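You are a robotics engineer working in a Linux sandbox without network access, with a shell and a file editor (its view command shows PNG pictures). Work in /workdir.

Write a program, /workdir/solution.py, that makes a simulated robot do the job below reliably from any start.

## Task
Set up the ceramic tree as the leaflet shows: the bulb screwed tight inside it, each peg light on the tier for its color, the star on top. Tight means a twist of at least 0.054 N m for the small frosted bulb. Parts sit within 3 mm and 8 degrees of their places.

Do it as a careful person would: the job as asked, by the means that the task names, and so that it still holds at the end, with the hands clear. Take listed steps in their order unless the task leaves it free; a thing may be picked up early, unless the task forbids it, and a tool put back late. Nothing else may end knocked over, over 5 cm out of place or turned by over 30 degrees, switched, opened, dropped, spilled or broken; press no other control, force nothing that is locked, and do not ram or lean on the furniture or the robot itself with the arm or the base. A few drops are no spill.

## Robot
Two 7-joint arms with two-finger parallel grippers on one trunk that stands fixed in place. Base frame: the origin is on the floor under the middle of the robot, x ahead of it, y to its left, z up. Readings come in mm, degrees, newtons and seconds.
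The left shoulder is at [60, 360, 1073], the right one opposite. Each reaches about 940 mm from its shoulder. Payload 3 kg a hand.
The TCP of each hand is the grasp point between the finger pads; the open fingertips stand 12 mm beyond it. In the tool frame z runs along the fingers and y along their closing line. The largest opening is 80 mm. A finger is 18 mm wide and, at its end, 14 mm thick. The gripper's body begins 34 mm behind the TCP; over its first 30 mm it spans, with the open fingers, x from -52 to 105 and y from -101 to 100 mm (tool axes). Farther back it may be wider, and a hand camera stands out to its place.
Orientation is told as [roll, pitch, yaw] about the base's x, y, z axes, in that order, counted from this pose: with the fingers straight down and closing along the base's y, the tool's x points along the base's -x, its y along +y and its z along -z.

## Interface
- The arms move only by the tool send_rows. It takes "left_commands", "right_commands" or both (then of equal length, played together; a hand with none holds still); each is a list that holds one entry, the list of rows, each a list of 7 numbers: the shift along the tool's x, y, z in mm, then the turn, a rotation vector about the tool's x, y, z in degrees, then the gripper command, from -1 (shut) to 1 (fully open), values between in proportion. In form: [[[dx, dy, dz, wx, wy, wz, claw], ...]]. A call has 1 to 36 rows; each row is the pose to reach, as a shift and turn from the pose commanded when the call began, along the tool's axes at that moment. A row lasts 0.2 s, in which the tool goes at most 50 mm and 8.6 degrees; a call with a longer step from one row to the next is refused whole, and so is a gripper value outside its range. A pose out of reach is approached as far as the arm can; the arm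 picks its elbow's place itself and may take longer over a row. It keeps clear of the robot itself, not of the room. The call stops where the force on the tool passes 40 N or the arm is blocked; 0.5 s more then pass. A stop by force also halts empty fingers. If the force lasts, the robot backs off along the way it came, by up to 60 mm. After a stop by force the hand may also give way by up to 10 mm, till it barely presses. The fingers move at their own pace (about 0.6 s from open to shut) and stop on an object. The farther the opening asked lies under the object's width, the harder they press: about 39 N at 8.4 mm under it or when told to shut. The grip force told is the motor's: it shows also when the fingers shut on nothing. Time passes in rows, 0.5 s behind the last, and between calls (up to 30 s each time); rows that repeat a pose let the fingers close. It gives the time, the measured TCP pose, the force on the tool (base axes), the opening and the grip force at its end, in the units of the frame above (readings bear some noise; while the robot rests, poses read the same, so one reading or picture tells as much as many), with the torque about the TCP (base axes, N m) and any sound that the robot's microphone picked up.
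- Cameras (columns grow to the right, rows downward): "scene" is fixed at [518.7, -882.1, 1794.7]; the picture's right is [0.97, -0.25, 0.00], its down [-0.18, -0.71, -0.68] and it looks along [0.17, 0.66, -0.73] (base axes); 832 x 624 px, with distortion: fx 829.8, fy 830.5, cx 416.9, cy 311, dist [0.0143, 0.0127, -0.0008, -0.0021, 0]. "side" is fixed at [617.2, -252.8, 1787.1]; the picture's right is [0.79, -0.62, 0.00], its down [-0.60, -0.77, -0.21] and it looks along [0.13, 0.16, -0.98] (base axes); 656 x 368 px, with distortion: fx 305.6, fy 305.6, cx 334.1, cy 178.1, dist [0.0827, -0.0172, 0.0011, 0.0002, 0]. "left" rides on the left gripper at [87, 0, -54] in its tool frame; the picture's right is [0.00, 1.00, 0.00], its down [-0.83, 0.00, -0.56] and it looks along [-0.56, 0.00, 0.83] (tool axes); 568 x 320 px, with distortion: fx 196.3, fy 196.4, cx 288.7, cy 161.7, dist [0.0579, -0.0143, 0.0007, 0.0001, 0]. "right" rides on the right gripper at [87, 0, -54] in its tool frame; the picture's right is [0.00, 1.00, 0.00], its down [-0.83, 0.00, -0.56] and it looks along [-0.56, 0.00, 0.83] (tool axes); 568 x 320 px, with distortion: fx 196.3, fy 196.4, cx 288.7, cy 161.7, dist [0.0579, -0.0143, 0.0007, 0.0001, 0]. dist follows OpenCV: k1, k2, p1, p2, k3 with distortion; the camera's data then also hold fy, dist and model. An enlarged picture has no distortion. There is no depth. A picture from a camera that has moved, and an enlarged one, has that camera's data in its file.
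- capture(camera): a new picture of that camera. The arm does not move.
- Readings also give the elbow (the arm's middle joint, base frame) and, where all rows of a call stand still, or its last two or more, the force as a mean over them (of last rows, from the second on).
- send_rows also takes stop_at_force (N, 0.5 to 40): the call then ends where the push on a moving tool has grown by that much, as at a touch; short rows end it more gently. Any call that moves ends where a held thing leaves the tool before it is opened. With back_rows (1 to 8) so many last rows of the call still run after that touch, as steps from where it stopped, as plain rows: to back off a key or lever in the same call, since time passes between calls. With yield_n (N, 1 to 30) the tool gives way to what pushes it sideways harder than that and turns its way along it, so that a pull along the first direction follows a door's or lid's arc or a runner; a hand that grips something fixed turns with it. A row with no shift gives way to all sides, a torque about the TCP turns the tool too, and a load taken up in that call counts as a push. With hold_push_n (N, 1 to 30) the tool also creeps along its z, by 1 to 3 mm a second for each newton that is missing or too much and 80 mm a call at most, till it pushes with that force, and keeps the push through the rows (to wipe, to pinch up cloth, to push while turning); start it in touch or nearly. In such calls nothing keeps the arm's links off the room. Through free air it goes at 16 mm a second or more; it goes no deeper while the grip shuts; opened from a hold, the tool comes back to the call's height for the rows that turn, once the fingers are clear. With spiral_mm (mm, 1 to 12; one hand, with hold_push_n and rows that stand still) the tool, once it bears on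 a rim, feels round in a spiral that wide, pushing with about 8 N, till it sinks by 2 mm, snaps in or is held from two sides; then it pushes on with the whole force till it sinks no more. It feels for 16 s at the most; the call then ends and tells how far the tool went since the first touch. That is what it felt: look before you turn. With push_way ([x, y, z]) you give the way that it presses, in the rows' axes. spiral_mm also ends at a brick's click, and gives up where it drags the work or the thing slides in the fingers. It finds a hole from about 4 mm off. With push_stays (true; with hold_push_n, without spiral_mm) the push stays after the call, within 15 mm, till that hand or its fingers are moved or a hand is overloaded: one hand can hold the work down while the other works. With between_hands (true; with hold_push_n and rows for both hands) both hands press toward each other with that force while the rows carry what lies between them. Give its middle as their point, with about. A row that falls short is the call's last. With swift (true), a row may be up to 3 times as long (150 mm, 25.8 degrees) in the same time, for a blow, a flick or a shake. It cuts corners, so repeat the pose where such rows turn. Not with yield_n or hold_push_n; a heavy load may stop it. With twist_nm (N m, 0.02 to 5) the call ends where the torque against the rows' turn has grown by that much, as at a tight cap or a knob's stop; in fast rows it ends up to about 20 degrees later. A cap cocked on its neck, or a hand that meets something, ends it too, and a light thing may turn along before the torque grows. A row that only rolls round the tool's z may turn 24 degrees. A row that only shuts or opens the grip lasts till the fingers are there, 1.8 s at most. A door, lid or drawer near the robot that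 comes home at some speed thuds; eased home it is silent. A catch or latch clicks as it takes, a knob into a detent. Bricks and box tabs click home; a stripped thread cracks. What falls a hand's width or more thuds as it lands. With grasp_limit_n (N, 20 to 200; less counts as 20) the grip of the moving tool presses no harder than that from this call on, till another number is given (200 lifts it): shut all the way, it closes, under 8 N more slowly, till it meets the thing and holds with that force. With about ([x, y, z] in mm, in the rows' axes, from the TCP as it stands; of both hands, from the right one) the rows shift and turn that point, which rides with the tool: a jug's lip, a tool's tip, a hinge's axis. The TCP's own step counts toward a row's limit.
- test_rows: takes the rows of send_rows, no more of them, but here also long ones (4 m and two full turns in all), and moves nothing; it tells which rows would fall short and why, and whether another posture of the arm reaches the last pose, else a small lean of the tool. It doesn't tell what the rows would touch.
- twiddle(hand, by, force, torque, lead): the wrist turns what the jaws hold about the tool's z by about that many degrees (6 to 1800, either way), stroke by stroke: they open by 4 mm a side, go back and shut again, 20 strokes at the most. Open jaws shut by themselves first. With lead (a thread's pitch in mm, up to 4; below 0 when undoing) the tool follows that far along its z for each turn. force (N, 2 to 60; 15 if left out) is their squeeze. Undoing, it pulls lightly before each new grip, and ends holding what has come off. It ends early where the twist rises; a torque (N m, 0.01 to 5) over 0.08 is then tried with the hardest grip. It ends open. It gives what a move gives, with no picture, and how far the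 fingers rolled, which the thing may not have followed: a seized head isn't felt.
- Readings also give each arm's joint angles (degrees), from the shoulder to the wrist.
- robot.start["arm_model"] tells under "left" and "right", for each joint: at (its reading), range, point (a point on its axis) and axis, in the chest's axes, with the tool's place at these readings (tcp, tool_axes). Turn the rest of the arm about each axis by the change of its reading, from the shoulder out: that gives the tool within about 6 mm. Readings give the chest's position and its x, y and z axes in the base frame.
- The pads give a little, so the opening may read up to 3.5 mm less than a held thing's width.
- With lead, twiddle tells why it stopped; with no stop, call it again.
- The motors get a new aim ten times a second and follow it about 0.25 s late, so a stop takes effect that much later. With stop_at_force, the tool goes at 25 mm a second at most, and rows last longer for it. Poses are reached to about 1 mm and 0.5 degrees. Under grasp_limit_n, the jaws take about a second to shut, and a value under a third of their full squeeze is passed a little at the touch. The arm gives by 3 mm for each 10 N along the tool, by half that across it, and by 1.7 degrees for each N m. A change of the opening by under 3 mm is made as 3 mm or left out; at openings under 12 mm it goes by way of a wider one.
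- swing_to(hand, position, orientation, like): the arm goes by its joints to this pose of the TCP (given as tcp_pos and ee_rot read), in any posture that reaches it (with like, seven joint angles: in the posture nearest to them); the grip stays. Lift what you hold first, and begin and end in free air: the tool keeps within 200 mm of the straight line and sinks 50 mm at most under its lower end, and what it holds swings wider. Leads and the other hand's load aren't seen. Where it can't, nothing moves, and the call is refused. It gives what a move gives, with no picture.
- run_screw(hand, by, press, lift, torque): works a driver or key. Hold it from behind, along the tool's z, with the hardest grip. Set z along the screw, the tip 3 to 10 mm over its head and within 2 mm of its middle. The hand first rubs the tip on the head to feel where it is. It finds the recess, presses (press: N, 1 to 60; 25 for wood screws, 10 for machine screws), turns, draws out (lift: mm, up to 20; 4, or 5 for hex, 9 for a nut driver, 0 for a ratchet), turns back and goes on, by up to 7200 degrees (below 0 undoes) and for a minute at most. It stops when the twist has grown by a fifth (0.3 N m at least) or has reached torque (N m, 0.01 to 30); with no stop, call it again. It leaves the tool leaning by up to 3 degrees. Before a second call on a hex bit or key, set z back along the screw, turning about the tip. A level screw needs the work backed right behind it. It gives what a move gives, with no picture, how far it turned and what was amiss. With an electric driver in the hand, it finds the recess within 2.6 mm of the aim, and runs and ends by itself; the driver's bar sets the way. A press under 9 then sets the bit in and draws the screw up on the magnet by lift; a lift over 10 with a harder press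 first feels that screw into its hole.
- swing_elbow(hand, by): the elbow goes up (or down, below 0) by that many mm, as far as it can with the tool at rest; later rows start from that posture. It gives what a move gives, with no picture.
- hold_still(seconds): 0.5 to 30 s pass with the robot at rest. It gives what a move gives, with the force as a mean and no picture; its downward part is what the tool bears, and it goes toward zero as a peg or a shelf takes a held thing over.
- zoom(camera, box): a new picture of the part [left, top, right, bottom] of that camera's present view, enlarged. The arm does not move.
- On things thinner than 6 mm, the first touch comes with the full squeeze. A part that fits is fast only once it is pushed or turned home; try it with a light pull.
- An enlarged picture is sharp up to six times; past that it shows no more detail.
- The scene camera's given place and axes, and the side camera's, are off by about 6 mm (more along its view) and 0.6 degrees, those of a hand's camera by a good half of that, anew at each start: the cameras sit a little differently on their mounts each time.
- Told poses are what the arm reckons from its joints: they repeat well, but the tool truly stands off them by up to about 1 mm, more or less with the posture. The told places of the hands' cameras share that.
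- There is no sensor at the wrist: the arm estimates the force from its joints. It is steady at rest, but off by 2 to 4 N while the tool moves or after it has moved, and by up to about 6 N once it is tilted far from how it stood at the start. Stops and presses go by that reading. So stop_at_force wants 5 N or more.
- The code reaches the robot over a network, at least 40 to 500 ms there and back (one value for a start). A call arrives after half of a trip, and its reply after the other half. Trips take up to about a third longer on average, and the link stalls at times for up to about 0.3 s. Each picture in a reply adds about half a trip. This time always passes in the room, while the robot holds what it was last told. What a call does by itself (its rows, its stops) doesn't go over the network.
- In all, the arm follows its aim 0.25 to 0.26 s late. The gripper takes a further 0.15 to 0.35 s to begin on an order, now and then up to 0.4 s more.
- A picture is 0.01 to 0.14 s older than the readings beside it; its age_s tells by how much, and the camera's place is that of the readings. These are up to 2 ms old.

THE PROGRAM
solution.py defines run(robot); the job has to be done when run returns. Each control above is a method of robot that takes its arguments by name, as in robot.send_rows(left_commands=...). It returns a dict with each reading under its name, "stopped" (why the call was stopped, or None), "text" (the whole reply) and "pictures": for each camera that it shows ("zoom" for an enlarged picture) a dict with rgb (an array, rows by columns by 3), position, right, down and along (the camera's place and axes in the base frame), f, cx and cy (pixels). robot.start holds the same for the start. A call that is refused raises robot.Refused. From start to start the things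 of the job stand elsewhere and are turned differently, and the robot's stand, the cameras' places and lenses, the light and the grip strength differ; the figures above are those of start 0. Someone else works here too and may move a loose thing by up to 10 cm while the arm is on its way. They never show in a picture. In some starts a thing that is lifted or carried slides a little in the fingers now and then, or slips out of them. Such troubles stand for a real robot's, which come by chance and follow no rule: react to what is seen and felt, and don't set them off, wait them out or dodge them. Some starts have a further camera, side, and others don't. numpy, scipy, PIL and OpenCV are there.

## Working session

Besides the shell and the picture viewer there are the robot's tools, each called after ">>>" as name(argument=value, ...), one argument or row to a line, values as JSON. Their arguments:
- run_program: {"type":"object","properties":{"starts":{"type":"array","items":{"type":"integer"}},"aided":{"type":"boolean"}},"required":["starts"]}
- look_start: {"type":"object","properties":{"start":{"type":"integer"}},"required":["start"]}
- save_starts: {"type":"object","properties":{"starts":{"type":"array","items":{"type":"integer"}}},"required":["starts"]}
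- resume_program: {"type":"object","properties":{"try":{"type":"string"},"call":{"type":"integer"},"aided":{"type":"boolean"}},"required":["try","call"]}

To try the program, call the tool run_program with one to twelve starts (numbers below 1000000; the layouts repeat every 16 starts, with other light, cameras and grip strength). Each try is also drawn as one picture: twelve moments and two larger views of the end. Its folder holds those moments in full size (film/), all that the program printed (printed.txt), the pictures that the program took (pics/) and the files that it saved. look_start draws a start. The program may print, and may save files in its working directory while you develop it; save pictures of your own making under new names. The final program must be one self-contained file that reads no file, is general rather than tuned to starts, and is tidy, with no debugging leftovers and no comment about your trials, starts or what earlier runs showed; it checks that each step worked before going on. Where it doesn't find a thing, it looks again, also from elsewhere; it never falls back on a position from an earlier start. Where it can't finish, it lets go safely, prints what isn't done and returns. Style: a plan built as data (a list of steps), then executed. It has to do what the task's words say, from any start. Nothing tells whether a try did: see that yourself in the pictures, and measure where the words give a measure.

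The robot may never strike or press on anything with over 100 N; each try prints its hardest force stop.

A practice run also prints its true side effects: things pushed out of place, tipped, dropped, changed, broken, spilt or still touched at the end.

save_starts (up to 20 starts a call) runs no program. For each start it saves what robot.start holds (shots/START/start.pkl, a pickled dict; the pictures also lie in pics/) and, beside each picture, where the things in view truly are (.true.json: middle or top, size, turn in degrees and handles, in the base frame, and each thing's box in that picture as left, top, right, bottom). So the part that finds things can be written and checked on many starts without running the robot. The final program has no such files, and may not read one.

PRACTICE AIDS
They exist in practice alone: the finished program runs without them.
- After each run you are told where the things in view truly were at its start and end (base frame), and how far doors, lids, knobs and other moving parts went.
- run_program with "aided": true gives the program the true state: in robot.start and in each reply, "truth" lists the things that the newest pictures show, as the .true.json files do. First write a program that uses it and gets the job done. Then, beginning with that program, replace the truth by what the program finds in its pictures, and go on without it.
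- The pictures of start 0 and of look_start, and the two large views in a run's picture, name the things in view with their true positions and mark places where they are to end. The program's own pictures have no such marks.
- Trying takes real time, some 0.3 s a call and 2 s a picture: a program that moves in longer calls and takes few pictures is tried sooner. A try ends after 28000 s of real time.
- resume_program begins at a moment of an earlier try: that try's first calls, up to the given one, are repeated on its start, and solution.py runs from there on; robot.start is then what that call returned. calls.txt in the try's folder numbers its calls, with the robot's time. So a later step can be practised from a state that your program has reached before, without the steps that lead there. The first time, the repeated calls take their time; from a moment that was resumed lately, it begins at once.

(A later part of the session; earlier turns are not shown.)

```bash
cd /workdir; wc -l src/*.py; cat mk.sh; cat src/a_geometry.py
```

```text
  270 src/a_geometry.py
  283 src/b_vision.py
  227 src/c_search.py
  167 src/d_arms.py
  183 src/e_plan.py
  269 src/f_scene.py
  472 src/g_job.py
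 1871 total
#!/bin/bash
cd /workdir; if [ "$1" = clean ]; then cat src/*.py > solution.py; else cat src/*.py dbg.py > solution.py; fi; wc -l solution.py
"""Sets up the ceramic tree: bulb into the stand, tree on the stand, peg lights by colour, star on top.

Everything is found with the two hand cameras.  Lengths are in mm, angles in degrees, poses are 4 x 4 matrices.
"""
import itertools
from contextlib import contextmanager, suppress
from dataclasses import dataclass

import cv2
import numpy as np
from numpy.linalg import inv, norm
from scipy import ndimage
from scipy.spatial import cKDTree
from scipy.spatial.distance import cdist
from scipy.spatial.transform import Rotation


# ------------------------------------------------------------------------------------------------ geometry

UP = np.array([0.0, 0.0, 1.0])
FINGERS_DOWN = np.diag([-1.0, 1.0, -1.0, 1.0])


def frame(position=(0, 0, 0), roll=0.0, pitch=0.0, yaw=0.0):
    pose = np.eye(4)
    pose[:3, :3] = Rotation.from_euler("xyz", [roll, pitch, yaw], degrees=True).as_matrix()
    pose[:3, 3] = position
    return pose


def tool_frame(position, orientation=(0, 0, 0)):
    """The tool pose for a position and an orientation as the robot tells them."""
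    return frame(position, *orientation) @ FINGERS_DOWN


def orientation_of(tool):
    return Rotation.from_matrix((tool @ FINGERS_DOWN)[..., :3, :3]).as_euler("xyz", degrees=True)


def place_of(pose):
    return pose[..., :3, 3]


def axis_of(pose):
    return pose[..., :3, 2]


def tilt_of(pose):
    return np.degrees(np.arccos(np.clip(pose[..., 2, 2], -1, 1)))


def yaw_of(pose):
    return bearing(pose[..., :3, 0])


def bearing(vector):
    return np.degrees(np.arctan2(vector[..., 1], vector[..., 0]))


def wrapped(angle, period=360.0):
    return (angle + period / 2) % period - period / 2


def unit(vectors):
    return vectors / np.maximum(norm(vectors, axis=-1, keepdims=True), 1e-9)


def carry(pose, points):
    """Points given in the frame `pose`, told in the frame that `pose` is given in."""
    return np.asarray(points, float) @ np.swapaxes(pose[..., :3, :3], -1, -2) + (
        place_of(pose) if pose.ndim == 2 else place_of(pose)[..., None, :])


def shifted(pose, offset):
    pose = pose.copy()
    pose[..., :3, 3] += offset
    return pose


def backed(tools, back=0.0, rise=0.0, out=0.0):
    """Tool poses drawn back along the fingers, raised, and drawn out by the level part of a way along the fingers."""
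    return shifted(tools, rise * UP - axis_of(tools) * [back + out, back + out, back])


def elevation(vector):
    return np.degrees(np.arcsin(unit(vector)[..., 2]))


def lattice(*spans):
    """All points of a grid; each span is (half width, step)."""
    return np.array(list(itertools.product(*(np.arange(-half, half + 0.01, step) for half, step in spans))))


SPINS = np.array([frame(yaw=angle) for angle in range(0, 360, 15)])


def ring(radius, height, count, phase=0.0):
    angles = np.radians(phase + np.arange(count) * 360 / count)
    return np.c_[radius * np.cos(angles), radius * np.sin(angles), np.full(count, float(height))]


def lathe(*profile):
    """The points of a round piece with the given (height, radius) profile."""
    return np.vstack([ring(radius, height, 24) for height, radius in profile])


def block(low, high):
    return np.array(list(itertools.product(*zip(low, high))), float)


def balls_at(points, radius):
    points = np.atleast_2d(points)
    return np.c_[points, np.broadcast_to(radius, len(points))]


def ball_ring(radius, height, size):
    return balls_at(ring(radius, height, int(np.ceil(2 * np.pi * radius / size))), size)


def lowest_point(poses, balls):
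    return np.min(carry(poses, balls[:, :3])[..., 2] - balls[:, 3], axis=-1)


def ball_row(*profile):
    return np.array([[0, 0, height, radius] for height, radius in profile], float)


# ------------------------------------------------------------------------------------------------ the kit

@dataclass
class Shape:
    """A part in its own frame: the origin is at its foot, z runs up its axis."""
    pieces: list    # (colour, points of a convex piece): what it looks like
    cores: list     # (colour, balls inside it): what to search for
    balls: np.ndarray   # balls that fill it: what to keep clear of
    middle: float   # the height of its thickest place


@dataclass
class Tier:
    """A white star-shaped rim of the tree with the holes that stand on its tips."""
    colour: str
    holes: int
    tips: int
    phase: float
    tip_radius: float
    notch_radius: float
    height: float
    hole_radius: float
    hole_height: float

    def rim(self, angles):
        """The line where the green glaze meets the white rim."""
        from_tip = np.abs(wrapped(angles - self.phase, 360 / self.tips)) * self.tips / 180
        share = np.interp(from_tip, np.linspace(0, 1, 6), [1, 0.78, 0.49, 0.232, 0.058, 0])
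        radius = self.notch_radius + share * (self.tip_radius - self.notch_radius)
        turn = np.radians(angles)
        return np.c_[radius * np.cos(turn), radius * np.sin(turn), np.full(len(turn), self.height)]

    def mouths(self):
        return ring(self.hole_radius, self.hole_height, self.holes, self.phase)


TIERS = [
    Tier("red", 5, 10, 54, 83.6, 66.9, 29.1, 78.2, 37.4),
    Tier("yellow", 4, 8, 45, 63.7, 50.9, 75.0, 58.0, 83.7),
    Tier("blue", 3, 6, 30, 44.8, 35.7, 118.9, 39.1, 127.7),
    Tier("star", 1, 6, 30, 25.7, 21.5, 159.9, 0.0, 196.7),
]
PEG_COLOURS = ("red", "yellow", "blue")
BIG_PARTS = ("stand", "tree")
STEM = 11.0             # how deep a peg or the star sinks into its hole
TREE_SEAT = 34.0        # the tree's foot above the stand's
SOCKET_TOP = 48.0
BULB_LOOSE = 42.0       # the bulb's foot above the stand's before and after it is screwed in
BULB_HOME = 34.0
BULB_LEAD = 2.6
BULB_TWIST = 0.054
STAND_DOTS = ring(55.3, 20.5, 12)
BOARD_LOW, BOARD_HIGH = 9.0, 22.5


def peg_shape(colour):
    balls = ball_row((2.4, 2.4), (6, 2.4), (9.5, 2.4), (15, 5.6), (18, 5.9), (22, 5.8), (26, 5.0), (30, 4.2),
                     (34, 2.6), (37.5, 1.4))
    stem = lathe((0, 1.4), (1, 2.4), (11, 2.4))
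    body = lathe((11, 4.9), (14, 5.8), (22, 5.9), (30.5, 4.3), (39, 0.9))
    return Shape([(colour, stem), (colour, body)], [(colour, balls[1:9] * [1, 1, 1, 0.85])], balls, 19.0)


def bulb_shape():
    base = ball_row((5, 5), (8.5, 5.7), (12, 5.7))
    glass = ball_row((20, 7), (26, 10), (31, 11), (36, 10.7), (42, 8), (48, 5))
    pieces = [("brass", lathe((1, 2.5), (4.3, 5.6), (15.7, 5.6))),
              ("white", lathe((16, 5.8), (25, 11), (37, 11), (52, 4.7), (53, 3.2)))]
    cores = [("white", glass * [1, 1, 1, 0.7]), ("brass", base * [1, 1, 1, 0.6])]
    return Shape(pieces, cores, np.vstack([base, glass]), 31.0)


def star_shape():
    middle, side = 37.2 * UP, np.array([0, 1, 0])
    tips, notches = ring(21, 0, 5, 90)[:, [0, 2, 1]], ring(10, 0, 5, 54)[:, [0, 2, 1]]
    pieces = []
    for k, tip in enumerate(tips):
        arm = np.array([tip, tip * 0.93, notches[k], notches[(k + 1) % 5], [0, 0, 0]])
        half = np.outer([3.2, 3.75, 3.75, 3.75, 3.75], side)
        pieces.append(("yellow", middle + np.vstack([arm + half, arm - half])))
    pieces += [("yellow", lathe(*profile)) for profile in
               ([(0, 1.4), (1, 2.4), (11, 2.4)], [(11, 6), (14, 6)], [(14, 4), (28, 4)])]
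    inner = balls_at(middle + np.vstack([tips * 0.3, tips * 0.6]), 4.0)
    balls = np.vstack([inner, balls_at(middle + tips * 0.85, 4.0), ball_row((5, 2.4), (13, 6), (20, 4), (26, 4))])
    return Shape(pieces, [("yellow", np.vstack([ball_row((37.2, 4)), inner]) * [1, 1, 1, 0.7])], balls, 37.2)


def stand_shape():
    pieces = [("black", lathe((34, 11), (SOCKET_TOP, 11))), ("white", lathe((0, 66), (12, 66), (42.5, 44.5)))]
    balls = [ball_ring(*row) for row in
             ((59, 7, 7), (42, 9, 9), (24, 9, 9), (6, 9, 9), (50, 18, 8),
             (41.2, 31, 4), (41.2, 39, 3.5), (31, 27, 7), (19, 27, 7), (6, 43, 5))]
    return Shape(pieces, [], np.vstack(balls), 41.0)


def tree_shape():
    pieces, balls = [], []
    for tier, above in zip(TIERS, [66.0, 110.0, 152.0, 185.0]):
        rim = tier.rim(tier.phase + np.arange(tier.tips * 8) * 45 / tier.tips)
        pieces.append(("green", np.vstack([rim, rim * [1.05, 1.05, 1] - 7 * UP, ring(tier.notch_radius / 2, above, 12)])))
        balls.append(balls_at(rim - 4 * UP, 4.5))
        balls += [balls_at(rim[::2] * [share, share, 1] + rise * UP, 6.0) for share, rise in ((0.8, 4), (0.62, 15))]
        if tier.hole_radius:
            balls += [balls_at(tier.mouths() - sink * UP, 6.5) for sink in (5, 9)]
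    pieces += [("green", lathe((0, 36.5), (25, 36.5))), ("green", lathe((184, 9), (197, 9)))]
    balls += [ball_ring(30, 8, 7), ball_ring(5, 193, 4), ball_row((187, 9))]
    return Shape(pieces, [], np.vstack(balls), 80.0)


SHAPES = {**{colour: peg_shape(colour) for colour in PEG_COLOURS},
          "bulb": bulb_shape(), "star": star_shape(), "stand": stand_shape(), "tree": tree_shape()}


@dataclass(eq=False)
class Part:
    kind: str
    pose: np.ndarray
    base: "Part" = None     # the part that it has been set into

    @property
    def shape(self):
        return SHAPES[self.kind]

    @property
    def middle(self):
        return carry(self.pose, self.shape.middle * UP)

    @property
    def upright(self):
        return tilt_of(self.pose) < 12

    def balls(self):
        return balls_at(carry(self.pose, self.shape.balls[:, :3]), self.shape.balls[:, 3])

    def lowest(self):
        return lowest_point(self.pose, self.shape.balls)

    def hulls(self):
        return [carry(self.pose, points) for _, points in self.shape.pieces]


def hulls_of(parts):
    return [hull for part in parts for hull in part.hulls()]
```

```bash
cd /workdir; cat src/e_plan.py
```

```text
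# ------------------------------------------------------------------------------------------------ grips

@dataclass(eq=False)
class Grip:
    """A way to hold a part: `tool` is the tool's pose in the part's frame."""
    tool: np.ndarray
    width: float
    handicap: float = 0.0
    direct: bool = True     # whether the part can go to its seat in this grip
    skew: float = 0.0       # by how much the closing fingers turn a lying part
    air: float = 12.0

    @property
    def opening(self):
        return self.width + self.air + 0.4 * abs(self.skew)

    @property
    def approach(self):
        return swivelled(self.tool, self.skew)


def hold(lean, height, ahead=0.0, spin=0.0, flipped=False):
    """The fingers lean toward the part's axis, which passes `ahead` of the TCP; the camera is low unless flipped."""
    return frame(yaw=spin) @ tool_frame((-ahead, 0, height), (0, -lean, 0)) @ frame(yaw=180 * flipped)


def swivelled(tool, turn, slope=0.0):
    """A hold on a lying part, turned about the vertical."""
    pivot = tool[2, 3] * UP
    return frame(pivot, roll=turn, pitch=slope) @ shifted(tool, -pivot)


def hold_lying(lean, height, radius, flipped=False):
    """A hold in which the fingertips stay just over what the part lies on."""
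    tip = 9.5 * np.sin(np.radians(lean)) + 6.5 * abs(np.cos(np.radians(lean))) + 2.5
    return hold(lean, height, tip + 1 - 0.87 * radius, flipped=flipped)


def standing_grips(width, height):
    grips = [Grip(hold(lean, height, 5), width, handicap) for lean, handicap in ((26, 0), (31, 0.2), (20, 0.3))]
    return grips + [Grip(hold(lean, height, min(lean, 5), flipped=True), width, 0.6 + lean / 100, False)
                    for lean in (0, 25, 35, 45)]


def lying_grips(radius, length, necks):
    """Grips across a lying round part at its (height, width) necks, of which the first is the best, and end to end."""
    grips = [Grip(hold_lying(lean, necks[0][0], radius), necks[0][1], 0.8 + abs(lean - 53) / 60) for lean in (45, 53, 60)]
    for lean, flipped in itertools.product(range(50, 131, 20), (False, True)):
        handicap = 1 + abs(lean - 90) / 100
        grips += [Grip(hold_lying(lean, height, radius, flipped), width, handicap + 0.7 * rank + abs(skew) / 15, False, skew, 10)
                  for rank, (height, width) in enumerate(necks) for skew in range(-60, 61, 15)]
        grips += [Grip(swivelled(hold_lying(lean, length / 2, radius, flipped), 90, slope), length, handicap + 0.9, False)
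                  for slope in (0, -4, 4)]
    return grips


@dataclass
class Handling:
    standing: list  # grips
    lying: list
    force: float
    lift: float     # how far it is raised before it is carried
    heights: tuple  # how far above its seat it is aimed, is checked for having gone in, and is let go
    speed: float
    round: bool = True

    def grips(self, upright, direct):
        grips = self.standing if upright else self.standing + self.lying
        return sorted((grip for grip in grips if grip.direct or not direct), key=lambda grip: grip.handicap)


PEG_HANDLING = Handling(standing_grips(11.6, 26), lying_grips(5.9, 39, [(21, 11.6)]), 20, 46, (15, 7, 2), 30)
HANDLING = {
    **{colour: PEG_HANDLING for colour in PEG_COLOURS},
    "bulb": Handling(standing_grips(22, 33), lying_grips(11, 53, [(31, 22), (7, 11.4)]),
                     20, 46, (10, 2, 0.5), 30),
    "star": Handling([Grip(hold(lean, 39, 0, spin, flipped), 8, lean / 80 + 0.2 * flipped, air=16)
                      for lean in (0, 15, 25) for spin in (0, 180) for flipped in (False, True)],
                     [Grip(hold(45, 44, 10.5, spin), 41, 1.0) for spin in (90, -90)], 20, 40, (15, 7, 1.5), 25, False),
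    "stand": Handling([Grip(hold(lean, height, flipped=flipped), 22, lean / 100 + 0.1 * flipped)
                       for lean, height in ((0, 48), (15, 49.5), (22, 50), (30, 50.2), (38, 50.2))
                       for flipped in (False, True)], [], 200, 12, (12, 0, 0), 18),
    "tree": Handling([Grip(hold(0, 197, spin=spin), 18, air=18) for spin in range(0, 360, 30)], [],
                     200, 12, (63, 4, 0), 16, False),
}
SCREW_GRIP = Grip(hold(0, 35), 22, air=14)


def equal_poses(part):
    """The poses that look like the part's; in the first, a round part's x axis points down."""
    if not HANDLING[part.kind].round:
        return part.pose[None]
    return part.pose @ frame(yaw=bearing(-part.pose[2])) @ SPINS


# ------------------------------------------------------------------------------------------------ free space

ROOMY = 12.0    # a gap that needs no care


def gripper_boxes(grip):
    """(corner, corner, rounding) of boxes that hold the gripper, with some air, while its fingers move."""
    inner, outer = grip.width / 2, grip.opening / 2
    boxes = [((-9, inner, -6), (9, outer + 15, 12), 2.5), ((-11, inner + 9, -34), (11, outer + 27, -6), 2.0)]
    boxes += [(np.multiply(low, (1, -1, 1)), np.multiply(high, (1, -1, 1)), edge) for low, high, edge in boxes]
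    return boxes + [((-23, -104, -62), (23, 104, -31), 8.0), ((-33, -105, -118), (33, 105, -56), 10.0),
                    ((-56, -16, -94), (-25, 16, -48), 3.0)]


WRIST_BALLS = np.array([(95, 0, -69, 27), (45, 0, -90, 14), (65, 0, -82, 14), (0, 0, -150, 60), (0, 0, -210, 70)], float)


class Space:
    """The room that is left between some parts, the ground and the far end of the work place."""

    def __init__(self, ground, parts):
        self.ground = ground
        self.balls = np.vstack([ground.balls(), *(part.balls() for part in parts)])
        self.index = cKDTree(self.balls[:, :3])

    def room(self, points):
        """The level distance from the points to the nearest thing."""
        return np.min(cdist(points[:, :2], self.balls[:, :2]) - self.balls[:, 3], axis=1)

    def gaps(self, tools, centres, radii, half=np.zeros(3)):
        """For each tool pose, the narrowest gap round its rounded boxes, which lie along the tool's axes."""
        count, flat = centres.shape[1], centres.reshape(-1, 3)
        pairs = cKDTree(flat).sparse_distance_matrix(self.index, norm(half) + radii.max() + 9 + ROOMY,
                                                     output_type="ndarray")
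        owner, balls = pairs["i"] // count, self.balls[pairs["j"]]
        local = np.einsum("nk,nkj->nj", balls[:, :3] - flat[pairs["i"]], tools[owner, :3, :3])
        extent = (np.abs(tools[:, :3, :3]) @ half)[:, None] + radii[:, None]
        height = centres[..., 2] - extent[..., 2] - self.ground.height
        behind = self.ground.far_end + 0.25 * height - centres[..., 0] - extent[..., 0]
        gaps = np.minimum(height, behind).min(1).clip(max=ROOMY)
        np.minimum.at(gaps, owner, norm(np.maximum(np.abs(local) - half, 0), axis=1) - radii[pairs["i"] % count] - balls[:, 3])
        return gaps

    def ball_gaps(self, tools, balls):
        return self.gaps(tools, carry(tools, balls[:, :3]), balls[:, 3])

    def arm_gaps(self, hand, grip, tools):
        wrist, elbow = hand.joints(tools)
        forearm = wrist[:, None] + unit(elbow - wrist)[:, None] * np.array([0, 70, 140, 210])[:, None]
        gaps = [self.gaps(tools, forearm, np.full(4, 75.0)), self.ball_gaps(tools, WRIST_BALLS)]
        for low, high, edge in gripper_boxes(grip):
            gaps.append(self.gaps(tools, carry(tools, [np.add(low, high) / 2]), np.array([edge]),
                                  np.abs(np.subtract(high, low)) / 2 - edge))
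        return np.min(gaps, axis=0)

    def cost(self, hand, grip, tools, stops, load=None):
        """What it costs to pass the stops (back, rise, out) at each of these tool poses; `load` is held at the last."""
        paths = np.stack([backed(tools, *stop) for stop in stops], axis=1)
        cost = hand.strain(paths).max(1)
        cost[(np.abs(tools[:, 2, 1]) > 0.14) | (tools[:, 2, 2] > -0.45)] = np.inf
        live = np.isfinite(cost)
        if live.any():
            gaps = self.arm_gaps(hand, grip, paths[live].reshape(-1, 4, 4)).reshape(-1, len(stops)).min(1)
            if load is not None:
                gaps = np.minimum(gaps, self.ball_gaps(paths[live, -1], load) + 2)
            cost[live] += np.where(gaps > 0.3, (1 - gaps / ROOMY) ** 2 + 2 * np.exp(-gaps.clip(0) / 1.2), np.inf)
        return cost

    def route(self, hand, grip, start, end, load=None):
        """The stops of a short and low way between two tool poses that keeps clear of things; None if there is none."""
        low = min(start[2, 3], end[2, 3])
        for rise, pull in sorted(itertools.product((0, 20, 45, 80, 130, 190, 260, 330), (0, 60, 130, 200)),
                                 key=lambda option: option[0] + 1.5 * option[1]):
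            vias = [shifted(tool, max(low + rise - tool[2, 3], 0) * UP
                            + pull * unit((hand.shoulder - place_of(tool)) * [1, 1, 0])) for tool in (start, end)]
            tools = np.vstack([start[None], hand.path([start, *vias, end], 12, 6)])
            wrong = ~np.isfinite(hand.strain(tools))
            if wrong[np.argmin(wrong):-1].any():
                continue
            gaps = self.arm_gaps(hand, grip, tools)
            if load is not None:
                gaps = np.minimum(gaps, self.ball_gaps(tools, load))
            need = [min(gaps[k], 4) - 1 + 0.15 * norm(place_of(tools) - place_of(tools[k]), axis=1) for k in (0, -1)]
            if np.all(gaps >= np.min(need, axis=0).clip(max=9)):
                return [via for via, tool in zip(vias, (start, end)) if norm(via - tool) > 1] + [end]
        return None
```

```bash
cd /workdir; cat src/d_arms.py
```

```text
# ------------------------------------------------------------------------------------------------ arms

UPPER_ARM, FOREARM, WRIST_OFFSET, HAND_LENGTH = 326.6, 392.7, 88.0, 207.0
WIDE_BOX = [133, 34, 445, 210]      # the part of a hand's picture that shows the table but not the fingers
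FINGER_BOX = [194, 196, 384, 303]   # the part that shows the fingers


class Trouble(Exception):
    """Something did not go as planned."""


def camera_of(picture):
    camera = frame(picture["position"])
    camera[:3, :3] = Rotation.from_matrix(np.transpose([picture[way] for way in ("right", "down", "along")])).as_matrix()
    return camera


class Hand:
    """One arm with its gripper and camera."""

    def __init__(self, robot, name):
        self.robot, self.name, self.side = robot, name, 1 if name == "left" else -1
        self.shoulder = np.add(robot.start["chest position"], robot.start["arm_model"][name]["point"][1])
        self.home = tool_frame(self.shoulder + [430, 90 * self.side, 30])
        self.note(robot.start)
        self.lens = robot.start["pictures"][name]
        self.told_mount = self.mount = inv(self.tool) @ camera_of(self.lens)
        self.gain = self.home_joints = None
        self.opening = min(self.width, 80.0)
        self.grip = Grip(np.eye(4), 0, air=50)
        self.load = self.grasp = self.source = None

    def note(self, reply):
        self.reply = reply
        self.tool = tool_frame(self.reading("tcp_pos"), self.reading("ee_rot"))
        self.width = float(self.reading("width"))

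    def reading(self, name):
        return np.array(self.reply[f"{self.name}_{name}"], float)

    def call(self, control, **arguments):
        try:
            reply = getattr(self.robot, control)(**arguments)
        except self.robot.Refused as refusal:
            raise Trouble(f"{control} was refused: {refusal}") from refusal
        if "clock" in reply:
            self.note(reply)
        return reply

    def joints(self, tools):
        """Roughly where the wrist and the elbow are for these tool poses."""
        along = axis_of(tools)
        flange = place_of(tools) - HAND_LENGTH * along - self.shoulder
        wrist = flange - WRIST_OFFSET * unit(flange - along * np.sum(flange * along, -1, keepdims=True))
        span, line = norm(wrist, axis=-1, keepdims=True), unit(wrist)
        run = (UPPER_ARM ** 2 - FOREARM ** 2 + span ** 2) / (2 * span)
        elbow = line * run + unit(UP - line * line[..., 2:]) * np.sqrt(np.maximum(UPPER_ARM ** 2 - run ** 2, 0))
        return self.shoulder + wrist, self.shoulder + elbow

    def middle_yaw(self, tools):
        """The yaw at which the last joint is in the middle of its range."""
        return bearing(place_of(tools) - self.shoulder) - 45 * self.side

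    def roll(self, tools):
        return wrapped(bearing(-tools[..., :3, 0]) - self.middle_yaw(tools))

    def strain(self, tools):
        """How awkward these poses are for the arm: near 0 at ease, infinite out of reach."""
        wrist, elbow = self.joints(tools)
        span, roll = norm(wrist - self.shoulder, axis=-1), np.abs(self.roll(tools))
        forward = np.sum(axis_of(tools) * unit((wrist - self.shoulder) * [1, 1, 0]), axis=-1)
        bend = elevation(wrist - elbow) + np.degrees(np.arctan2(-axis_of(tools)[..., 2], forward)) - 12
        cost = np.maximum(span - 680, 0) / 40 + (roll / 150) ** 4 + np.maximum(5 - bend, 0) / 50
        return np.where((span < 710) & (roll < 152) & (bend > -24), cost, np.inf)

    def path(self, stops, step, turn):
        """Poses on eased straight legs from the first stop through the others, at most `step` and `turn` apart."""
        stops = np.array(stops)
        values = np.c_[place_of(stops), orientation_of(stops)[:, :2], self.middle_yaw(stops) + self.roll(stops)]
        legs = []
        for start, end in zip(values, values[1:]):
            count = int(1.5 * max(norm(end[:3] - start[:3]) / step, norm(end[3:] - start[3:]) / turn)) + 1
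            share = np.arange(1, count + 1)[:, None] / count
            legs.append(start + (end - start) * share ** 2 * (3 - 2 * share))
        values = np.vstack(legs)
        poses = shifted(np.tile(np.eye(4), (len(values), 1, 1)), values[:, :3])
        poses[:, :3, :3] = Rotation.from_euler("xyz", values[:, 3:], degrees=True).as_matrix()
        return poses @ FINGERS_DOWN

    def rows(self, poses):
        relative = inv(self.tool) @ np.array(poses)
        turns = Rotation.from_matrix(relative[:, :3, :3]).as_rotvec(degrees=True)
        for before, turn in zip(turns, turns[1:]):
            if norm(turn - before) > 180:
                turn -= 360 * unit(turn)
        return np.c_[place_of(relative), turns, np.full(len(turns), self.opening / 40 - 1)]

    def send(self, rows, control="send_rows", **options):
        return self.call(control, **{f"{self.name}_commands": [np.asarray(rows, float).tolist()]}, **options)

    def can_follow(self, stops):
        poses = self.path([self.tool, *stops], 60, 25)
        rows = self.rows(poses)[np.unique(np.linspace(0, len(poses) - 1, 36).round().astype(int))]
        with suppress(Trouble):
            return f"{self.name} hand would fall short" not in self.send(rows, "test_rows")
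        return True

    def miss(self, tool):
        return norm(place_of(self.tool) - place_of(tool))

    def move(self, *stops, speed=40.0, exact=False):
        """Goes through the stops at up to `speed` mm a row; if `exact`, it makes up for what it missed the last by."""
        poses = [*self.path([self.tool, *stops], speed, 8.0), stops[-1], stops[-1]]
        while poses:
            rows = self.rows(poses[:36])
            rows = rows[np.cumsum(norm(rows[:, 3:6], axis=1) > 170) == 0]
            stopped = self.send(rows)["stopped"]
            if self.load and self.width < 3:
                raise Trouble(f"the {self.load.kind} part slipped out of the fingers")
            if stopped or self.miss(poses[len(rows) - 1]) > 12 or norm(self.reading("contact_force")) > 22:
                raise Trouble(f"the {self.name} arm was held up")
            poses = poses[len(rows):]
        if exact and self.miss(stops[-1]) > 0.6:
            self.send(self.rows([stops[-1]] * 2))

    def set_fingers(self, opening, **options):
        self.opening = opening
        self.send(self.rows([self.tool] * 4), **options)

    def ease_posture(self):
        """At home: brings the joints back to how they first stood there."""
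        joints = self.reading("joint angles")
        if self.home_joints is None:
            self.home_joints = joints
        elif np.abs(joints - self.home_joints).max() > 15:
            self.call("swing_to", hand=self.name, position=place_of(self.home).tolist(), orientation=[0, 0, 0],
                      like=self.home_joints.tolist())

    def zoom(self, box):
        picture = self.call("zoom", camera=self.name, box=[int(round(side)) for side in box])["pictures"]["zoom"]
        self.tool = camera_of(picture) @ inv(self.told_mount)
        if self.gain is None:
            self.gain = 1 / table_colour(picture["rgb"].astype(np.float32))
        load = Part(self.load.kind, self.tool @ self.grasp).hulls() if self.load else []
        return View(picture, self.tool @ self.mount, self.tool, self.gain, self.width, load)

    def look(self, points, margin):
        """An enlarged picture that shows these points and `margin` mm round them."""
        local = carry(inv(self.tool @ self.mount), points)
        scale = self.lens["f"] / np.maximum(local[:, 2:], 30)
        pixels = local[:, :2] * scale + [self.lens["cx"], self.lens["cy"]]
        low, high = (pixels - margin * scale).min(0), (pixels + margin * scale).max(0)
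        size = np.array(self.lens["rgb"].shape[1::-1])
        half = size * np.clip(np.max((high - low) / size), 1 / 6, 1) / 2
        middle = np.clip((low + high) / 2, half, size - half)
        return self.zoom([*(middle - half), *(middle + half)])

    def calibrate(self):
        """Finds how the camera truly sits on the gripper, and tells whether that worked."""
        if self.gain is None:
            self.zoom(WIDE_BOX)
        mount, agreed = true_mount(self.zoom(FINGER_BOX))
        if agreed > 0.6:
            self.mount = mount
        return agreed > 0.6
```

```bash
cd /workdir; cat src/f_scene.py
```

```text
# ------------------------------------------------------------------------------------------------ planning

COUNTS = {"star": 1, "bulb": 1, **{tier.colour: tier.holes for tier in TIERS[:3]}}
LOOKS = (80.0, 25.0)        # how far back from its grip a part is looked at
LEAD_IN = [(0, 0, 32), (5, 26, 32), (10, 52, 32)]     # the way back from over a seat to where it is first looked at
RETREAT = 55.0


@dataclass(eq=False)
class Move:
    """A planned transfer; `spin` turns the part's frame as the grip needs it, and `goal` is for that frame."""
    hand: Hand
    part: Part
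    grip: Grip
    spin: np.ndarray
    goal: np.ndarray
    base: Part
    cost: float

    @property
    def take(self):
        return self.part.pose @ self.spin @ self.grip.approach

    @property
    def hover(self):
        return hover_over(self.part, self.base)


def hover_over(part, base):
    if part.base is not None:
        return 5.0
    return HANDLING[part.kind].heights[0] if base else 12.0


class Scene:
    """What is known about the things on the table, and which moves that allows."""

    def __init__(self, hands):
        self.hands, self.parts, self.ground = hands, [], None

    def one(self, kind):
        for part in self.parts:
            if part.kind == kind:
                return part
        raise Trouble(f"no {kind} is in sight")

    def loose(self, *kinds):
        return [part for part in self.parts if part.kind in kinds and part.base is None]

    def riders(self, part):
        return [rider for other in self.parts if other.base is part for rider in (other, *self.riders(other))]

    def set_pose(self, part, pose):
        for rider in self.riders(part):
            rider.pose = pose @ inv(part.pose) @ rider.pose
        part.pose = pose

    def level(self, height):
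        """Sets the table's height, and lets the parts that lie about there rest on it or on a board."""
        self.ground.height = height
        for part in self.parts:
            for rise in (0,) if part.upright else (0, BOARD_LOW, BOARD_HIGH):
                if part.base is None and abs(height + rise - part.lowest()) < 4.4:
                    self.set_pose(part, shifted(part.pose, (height + rise - part.lowest()) * UP))

    @contextmanager
    def supposing(self, poses=(), without=()):
        """For a while, some parts are elsewhere and others are gone."""
        before = [(part, part.pose) for part in self.parts]
        for part, pose in poses:
            self.set_pose(part, pose)
        self.parts = [part for part in self.parts if part not in without]
        try:
            yield
        finally:
            self.parts = [part for part, _ in before]
            for part, pose in before:
                part.pose = pose

    def space(self, carried=None):
        """The space among the parts; for a carried part, without it, what it bears and what it turns in."""
        gone = [carried, *self.riders(carried)] if carried else []
        if carried and carried.kind == "tree" and carried.base:
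            gone += [carried.base, *self.riders(carried.base)]
        return Space(self.ground, [part for part in self.parts if part not in gone])

    def seats(self, kind):
        """The part that takes one of this kind, and the poses in it that are still free."""
        if kind == "bulb":
            return self.one("stand"), self.one("stand").pose @ frame(BULB_LOOSE * UP) @ SPINS
        if kind == "tree":
            return self.one("stand"), self.one("stand").pose @ frame(TREE_SEAT * UP) @ SPINS[::2]
        tree, tier = self.one("tree"), next(tier for tier in TIERS if tier.colour == kind)
        taken = [place_of(inv(tree.pose) @ part.pose) for part in self.riders(tree)]
        feet = [foot for foot in tier.mouths() - STEM * UP if all(norm(foot - other) > 15 for other in taken)]
        if kind == "star":
            return tree, tree.pose @ frame(feet[0]) @ SPINS[::12]
        return tree, tree.pose @ np.array([frame(foot, yaw=bearing(-foot) + aside)
                                           for foot in feet for aside in range(-45, 46, 15)])

    def note_if_seated(self, part):
        """Takes a part that was found in a free seat as set into it."""
        base, seats = self.seats(part.kind)
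        for seat in seats:
            if part.upright and norm(place_of(seat) - place_of(part.pose)) < 5:
                part.base, part.pose = base, shifted(part.pose, place_of(seat) - place_of(part.pose))
                return

    @staticmethod
    def pick_costs(space, hand, grip, kind, poses):
        lift = HANDLING[kind].lift
        stops = [(back, 0) for back in (80, 55, 30, 15, 0)] + [(0, lift / 2), (0, lift)]
        return space.cost(hand, grip, poses @ grip.approach, stops, load_balls(kind, inv(grip.tool)))

    @staticmethod
    def place_costs(space, hand, grip, kind, goals, hover):
        stops = [(RETREAT, 0), (RETREAT / 2, 0), (0, 0), (0, hover / 2), (0, hover)]
        if kind not in BIG_PARTS:
            stops += [np.add(stop, (0, hover, 0)) for stop in LEAD_IN]
        return space.cost(hand, grip, goals @ grip.tool, stops, load_balls(kind, inv(grip.tool)))

    def holds(self, part, direct=True):
        """Yields, the better grips first, each (hand, grip, poses, costs) with which the part can be picked up."""
        space, poses = self.space(part), equal_poses(part)
        for grip in HANDLING[part.kind].grips(part.upright, direct):
            for hand in self.hands:
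                costs = self.pick_costs(space, hand, grip, part.kind, poses)
                if np.isfinite(costs).any():
                    yield hand, grip, poses[np.isfinite(costs)], costs[np.isfinite(costs)]

    def ready(self, part):
        """Whether the part can be picked up so that it can go straight to its seat."""
        return any(costs.min() < 2 for _, _, _, costs in self.holds(part))

    def moves(self, part, goals, base=None):
        """The ways to bring a part to one of the goals, the best first."""
        space, found = self.space(part), []
        for hand, grip, poses, picks in self.holds(part, direct=base is not None):
            if found and grip.handicap > min(move.cost for move in found):
                break
            places = self.place_costs(space, hand, grip, part.kind, goals, hover_over(part, base))
            turns = hand.roll(poses @ grip.approach)[:, None] - hand.roll(goals @ grip.tool)
            costs = grip.handicap + picks[:, None] + places + np.abs(turns) / 500
            for pick, place in zip(*np.unravel_index(np.argsort(costs, axis=None)[:3], costs.shape)):
                if np.isfinite(costs[pick, place]):
                    found.append(Move(hand, part, grip, inv(part.pose) @ poses[pick], goals[place], base, costs[pick, place]))
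        return sorted(found, key=lambda move: move.cost)

    def way(self, move):
        """All stops of a move from where its hand is now; None if things are in the way."""
        hand, grip, part = move.hand, move.grip, move.part
        take, give = move.take, move.goal @ grip.tool
        lifted, aimed = backed(take, rise=lift_of(move)), first_aim(give, part.kind, move.hover)
        there = self.space().route(hand, grip, hand.tool, backed(take, LOOKS[0]))
        over = there and self.space(part).route(hand, grip, lifted, aimed, load_balls(part.kind, inv(grip.tool)))
        return over and [*there, take, lifted, *over, give, backed(give, RETREAT)]

    def best_turn(self, parts):
        """The pose of the tree on its stand at which the most seats for these parts can be reached; None if no seat."""
        tree, kind = self.one("tree"), parts[0].kind
        usable = {}
        for part in parts:
            for hand, grip, _, costs in self.holds(part):
                usable.setdefault((hand, part.upright), grip)

        def merit(pose):
            with self.supposing([(tree, pose)]):
                space, (_, seats) = self.space(), self.seats(kind)
                costs = np.min([self.place_costs(space, hand, grip, kind, seats, HANDLING[kind].heights[0])
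                                for (hand, _), grip in usable.items()], axis=0)
                _, holes = np.unique(place_of(seats).round(), axis=0, return_inverse=True)
            return sum(max(0.0, 1 - costs[holes == hole].min() / 5) for hole in set(holes))

        poses = frame(place_of(tree.pose), yaw=yaw_of(tree.base.pose)) @ SPINS[::2]
        turns = np.abs(wrapped(yaw_of(poses) - yaw_of(tree.pose)))
        merits = np.array([merit(pose) if usable and turn > 15 else 0 for pose, turn in zip(poses, turns)])
        return poses[np.argmax(merits - turns / 2000)] if merits.max() > 0 else None

    def finished(self, site):
        """Supposes the stand at the site with the tree on it, unless the tree is on its stand already."""
        stand, tree = self.one("stand"), self.one("tree")
        return self.supposing([] if tree.base else [(stand, frame(site)), (tree, frame(site + TREE_SEAT * UP))])

    def screw_moves(self):
        """The ways to take the bulb from above with room to turn it, the best first."""
        bulb, found = self.one("bulb"), []
        space, poses = self.space(bulb), frame(place_of(bulb.pose)) @ SPINS
        for hand in self.hands:
            costs = space.cost(hand, SCREW_GRIP, poses @ SCREW_GRIP.tool, [(80, 0), (40, 0), (0, 0), (-8, 0)])
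            costs = np.max([np.roll(costs, step) for step in range(-1, 11)], axis=0)
            found += [Move(hand, bulb, SCREW_GRIP, inv(bulb.pose) @ pose, pose, None, cost)
                      for pose, cost in zip(poses, costs) if np.isfinite(cost)]
        return sorted(found, key=lambda move: move.cost)

    def suits(self, site):
        """Whether the whole job can be done with the stand at this site, once the small parts are out of the way."""
        stand, tree, bulb, star = (self.one(kind) for kind in ("stand", "tree", "bulb", "star"))
        with self.supposing(without=self.loose(*PEG_COLOURS)):
            with self.supposing([(stand, frame(site)), (bulb, frame(site + BULB_LOOSE * UP))]):
                if not (self.screw_moves() and self.moves(tree, self.seats("tree")[1], stand)):
                    return False
                with self.finished(site):
                    if not self.ready(star):
                        return False
            with self.supposing(without=[bulb]):
                return norm(site - place_of(stand.pose)) < 10 or bool(self.moves(stand, frame(site) @ SPINS))

    def spots(self, step):
        """Places all over the table, with their level distances from the shoulders."""
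        spots = lattice((220, step), (480, step), (0, 1)) + [self.hands[0].shoulder[0] + 620, 0, self.ground.height]
        return spots, cdist(spots[:, :2], [hand.shoulder[:2] for hand in self.hands])

    def choose_site(self):
        """A place for the stand that both arms can work at, with as few small parts to clear away as can be."""
        stand, small = self.one("stand"), self.loose("bulb", *PEG_COLOURS)
        spots, reach = self.spots(10)
        spots[np.argmin(norm(spots - place_of(stand.pose), axis=1))] = place_of(stand.pose)
        good = (reach.min(1) < 765) & (reach.max(1) < 860) & (self.ground.inside(spots) > 80)
        spots, reach = spots[good], reach[good]
        with self.supposing(without=[stand, *self.riders(stand), *small]):
            room = self.space().room(spots)
        offsets = np.array([part.middle for part in small]).reshape(-1, 1, 3)[..., :2] - spots[:, :2]
        gaps = norm(offsets, axis=2)
        cost = np.sum((gaps < 108) + 0.6 * ((gaps < 200) & (offsets[..., 0] > 20)), axis=0)
        cost += np.maximum(reach - 720, 0).sum(1) / 100 + np.maximum(90 - room, 0) / 20
        cost += norm(spots - place_of(stand.pose), axis=1) > 1
        for k in [k for k in np.argsort(cost) if room[k] > 71][:60]:
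            if self.suits(spots[k]):
                return spots[k]
        raise Trouble("there is no room for the stand")

    def parking_moves(self, part, site, avoid=()):
        """The ways to set a small part down, as it stands or lies, where it will be ready for the tree."""
        spots, reach = self.spots(20)
        good = (reach.min(1) < 790) & (self.ground.inside(spots) > (35 if part.upright else 60)) & (norm(spots - site, axis=1) > 125)
        spots, reach = spots[good], reach[good]
        room = self.space(part).room(spots)
        cost = norm(spots - part.middle, axis=1) / 200 + np.maximum(60 - room, 0) / 15 + np.maximum(reach.min(1) - 720, 0) / 50
        for place in (part.middle, *avoid):
            cost += np.maximum(110 - norm(spots - place, axis=1), 0) / 20
        rest = np.eye(4) if part.upright else frame(pitch=90) @ frame(-part.shape.middle * UP)
        rest = shifted(rest, -lowest_point(rest, part.shape.balls) * UP)
        for k in [k for k in np.argsort(cost) if room[k] > 32][:25]:
            goals = frame(spots[k]) @ SPINS @ rest
            with self.finished(site):
                space = self.space(part)
                later = np.min([self.pick_costs(space, hand, grip, part.kind, goals) for hand in self.hands
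                                for grip in HANDLING[part.kind].grips(part.upright, True)], axis=0)
            moves = self.moves(part, goals[later < 1.6]) if later.min() < 1.6 else []
            if moves:
                return moves
        return []


def load_balls(kind, grasp):
    """The balls of a held part in the tool's frame."""
    return Part(kind, grasp).balls()


def lift_of(move):
    return move.hover if move.part.base else HANDLING[move.part.kind].lift


def first_aim(give, kind, hover):
    """Where the carrying ends: over the goal for the big parts, with a view of it for the small ones."""
    over = backed(give, rise=hover)
    return over if kind in BIG_PARTS else backed(over, *LEAD_IN[-1])
```

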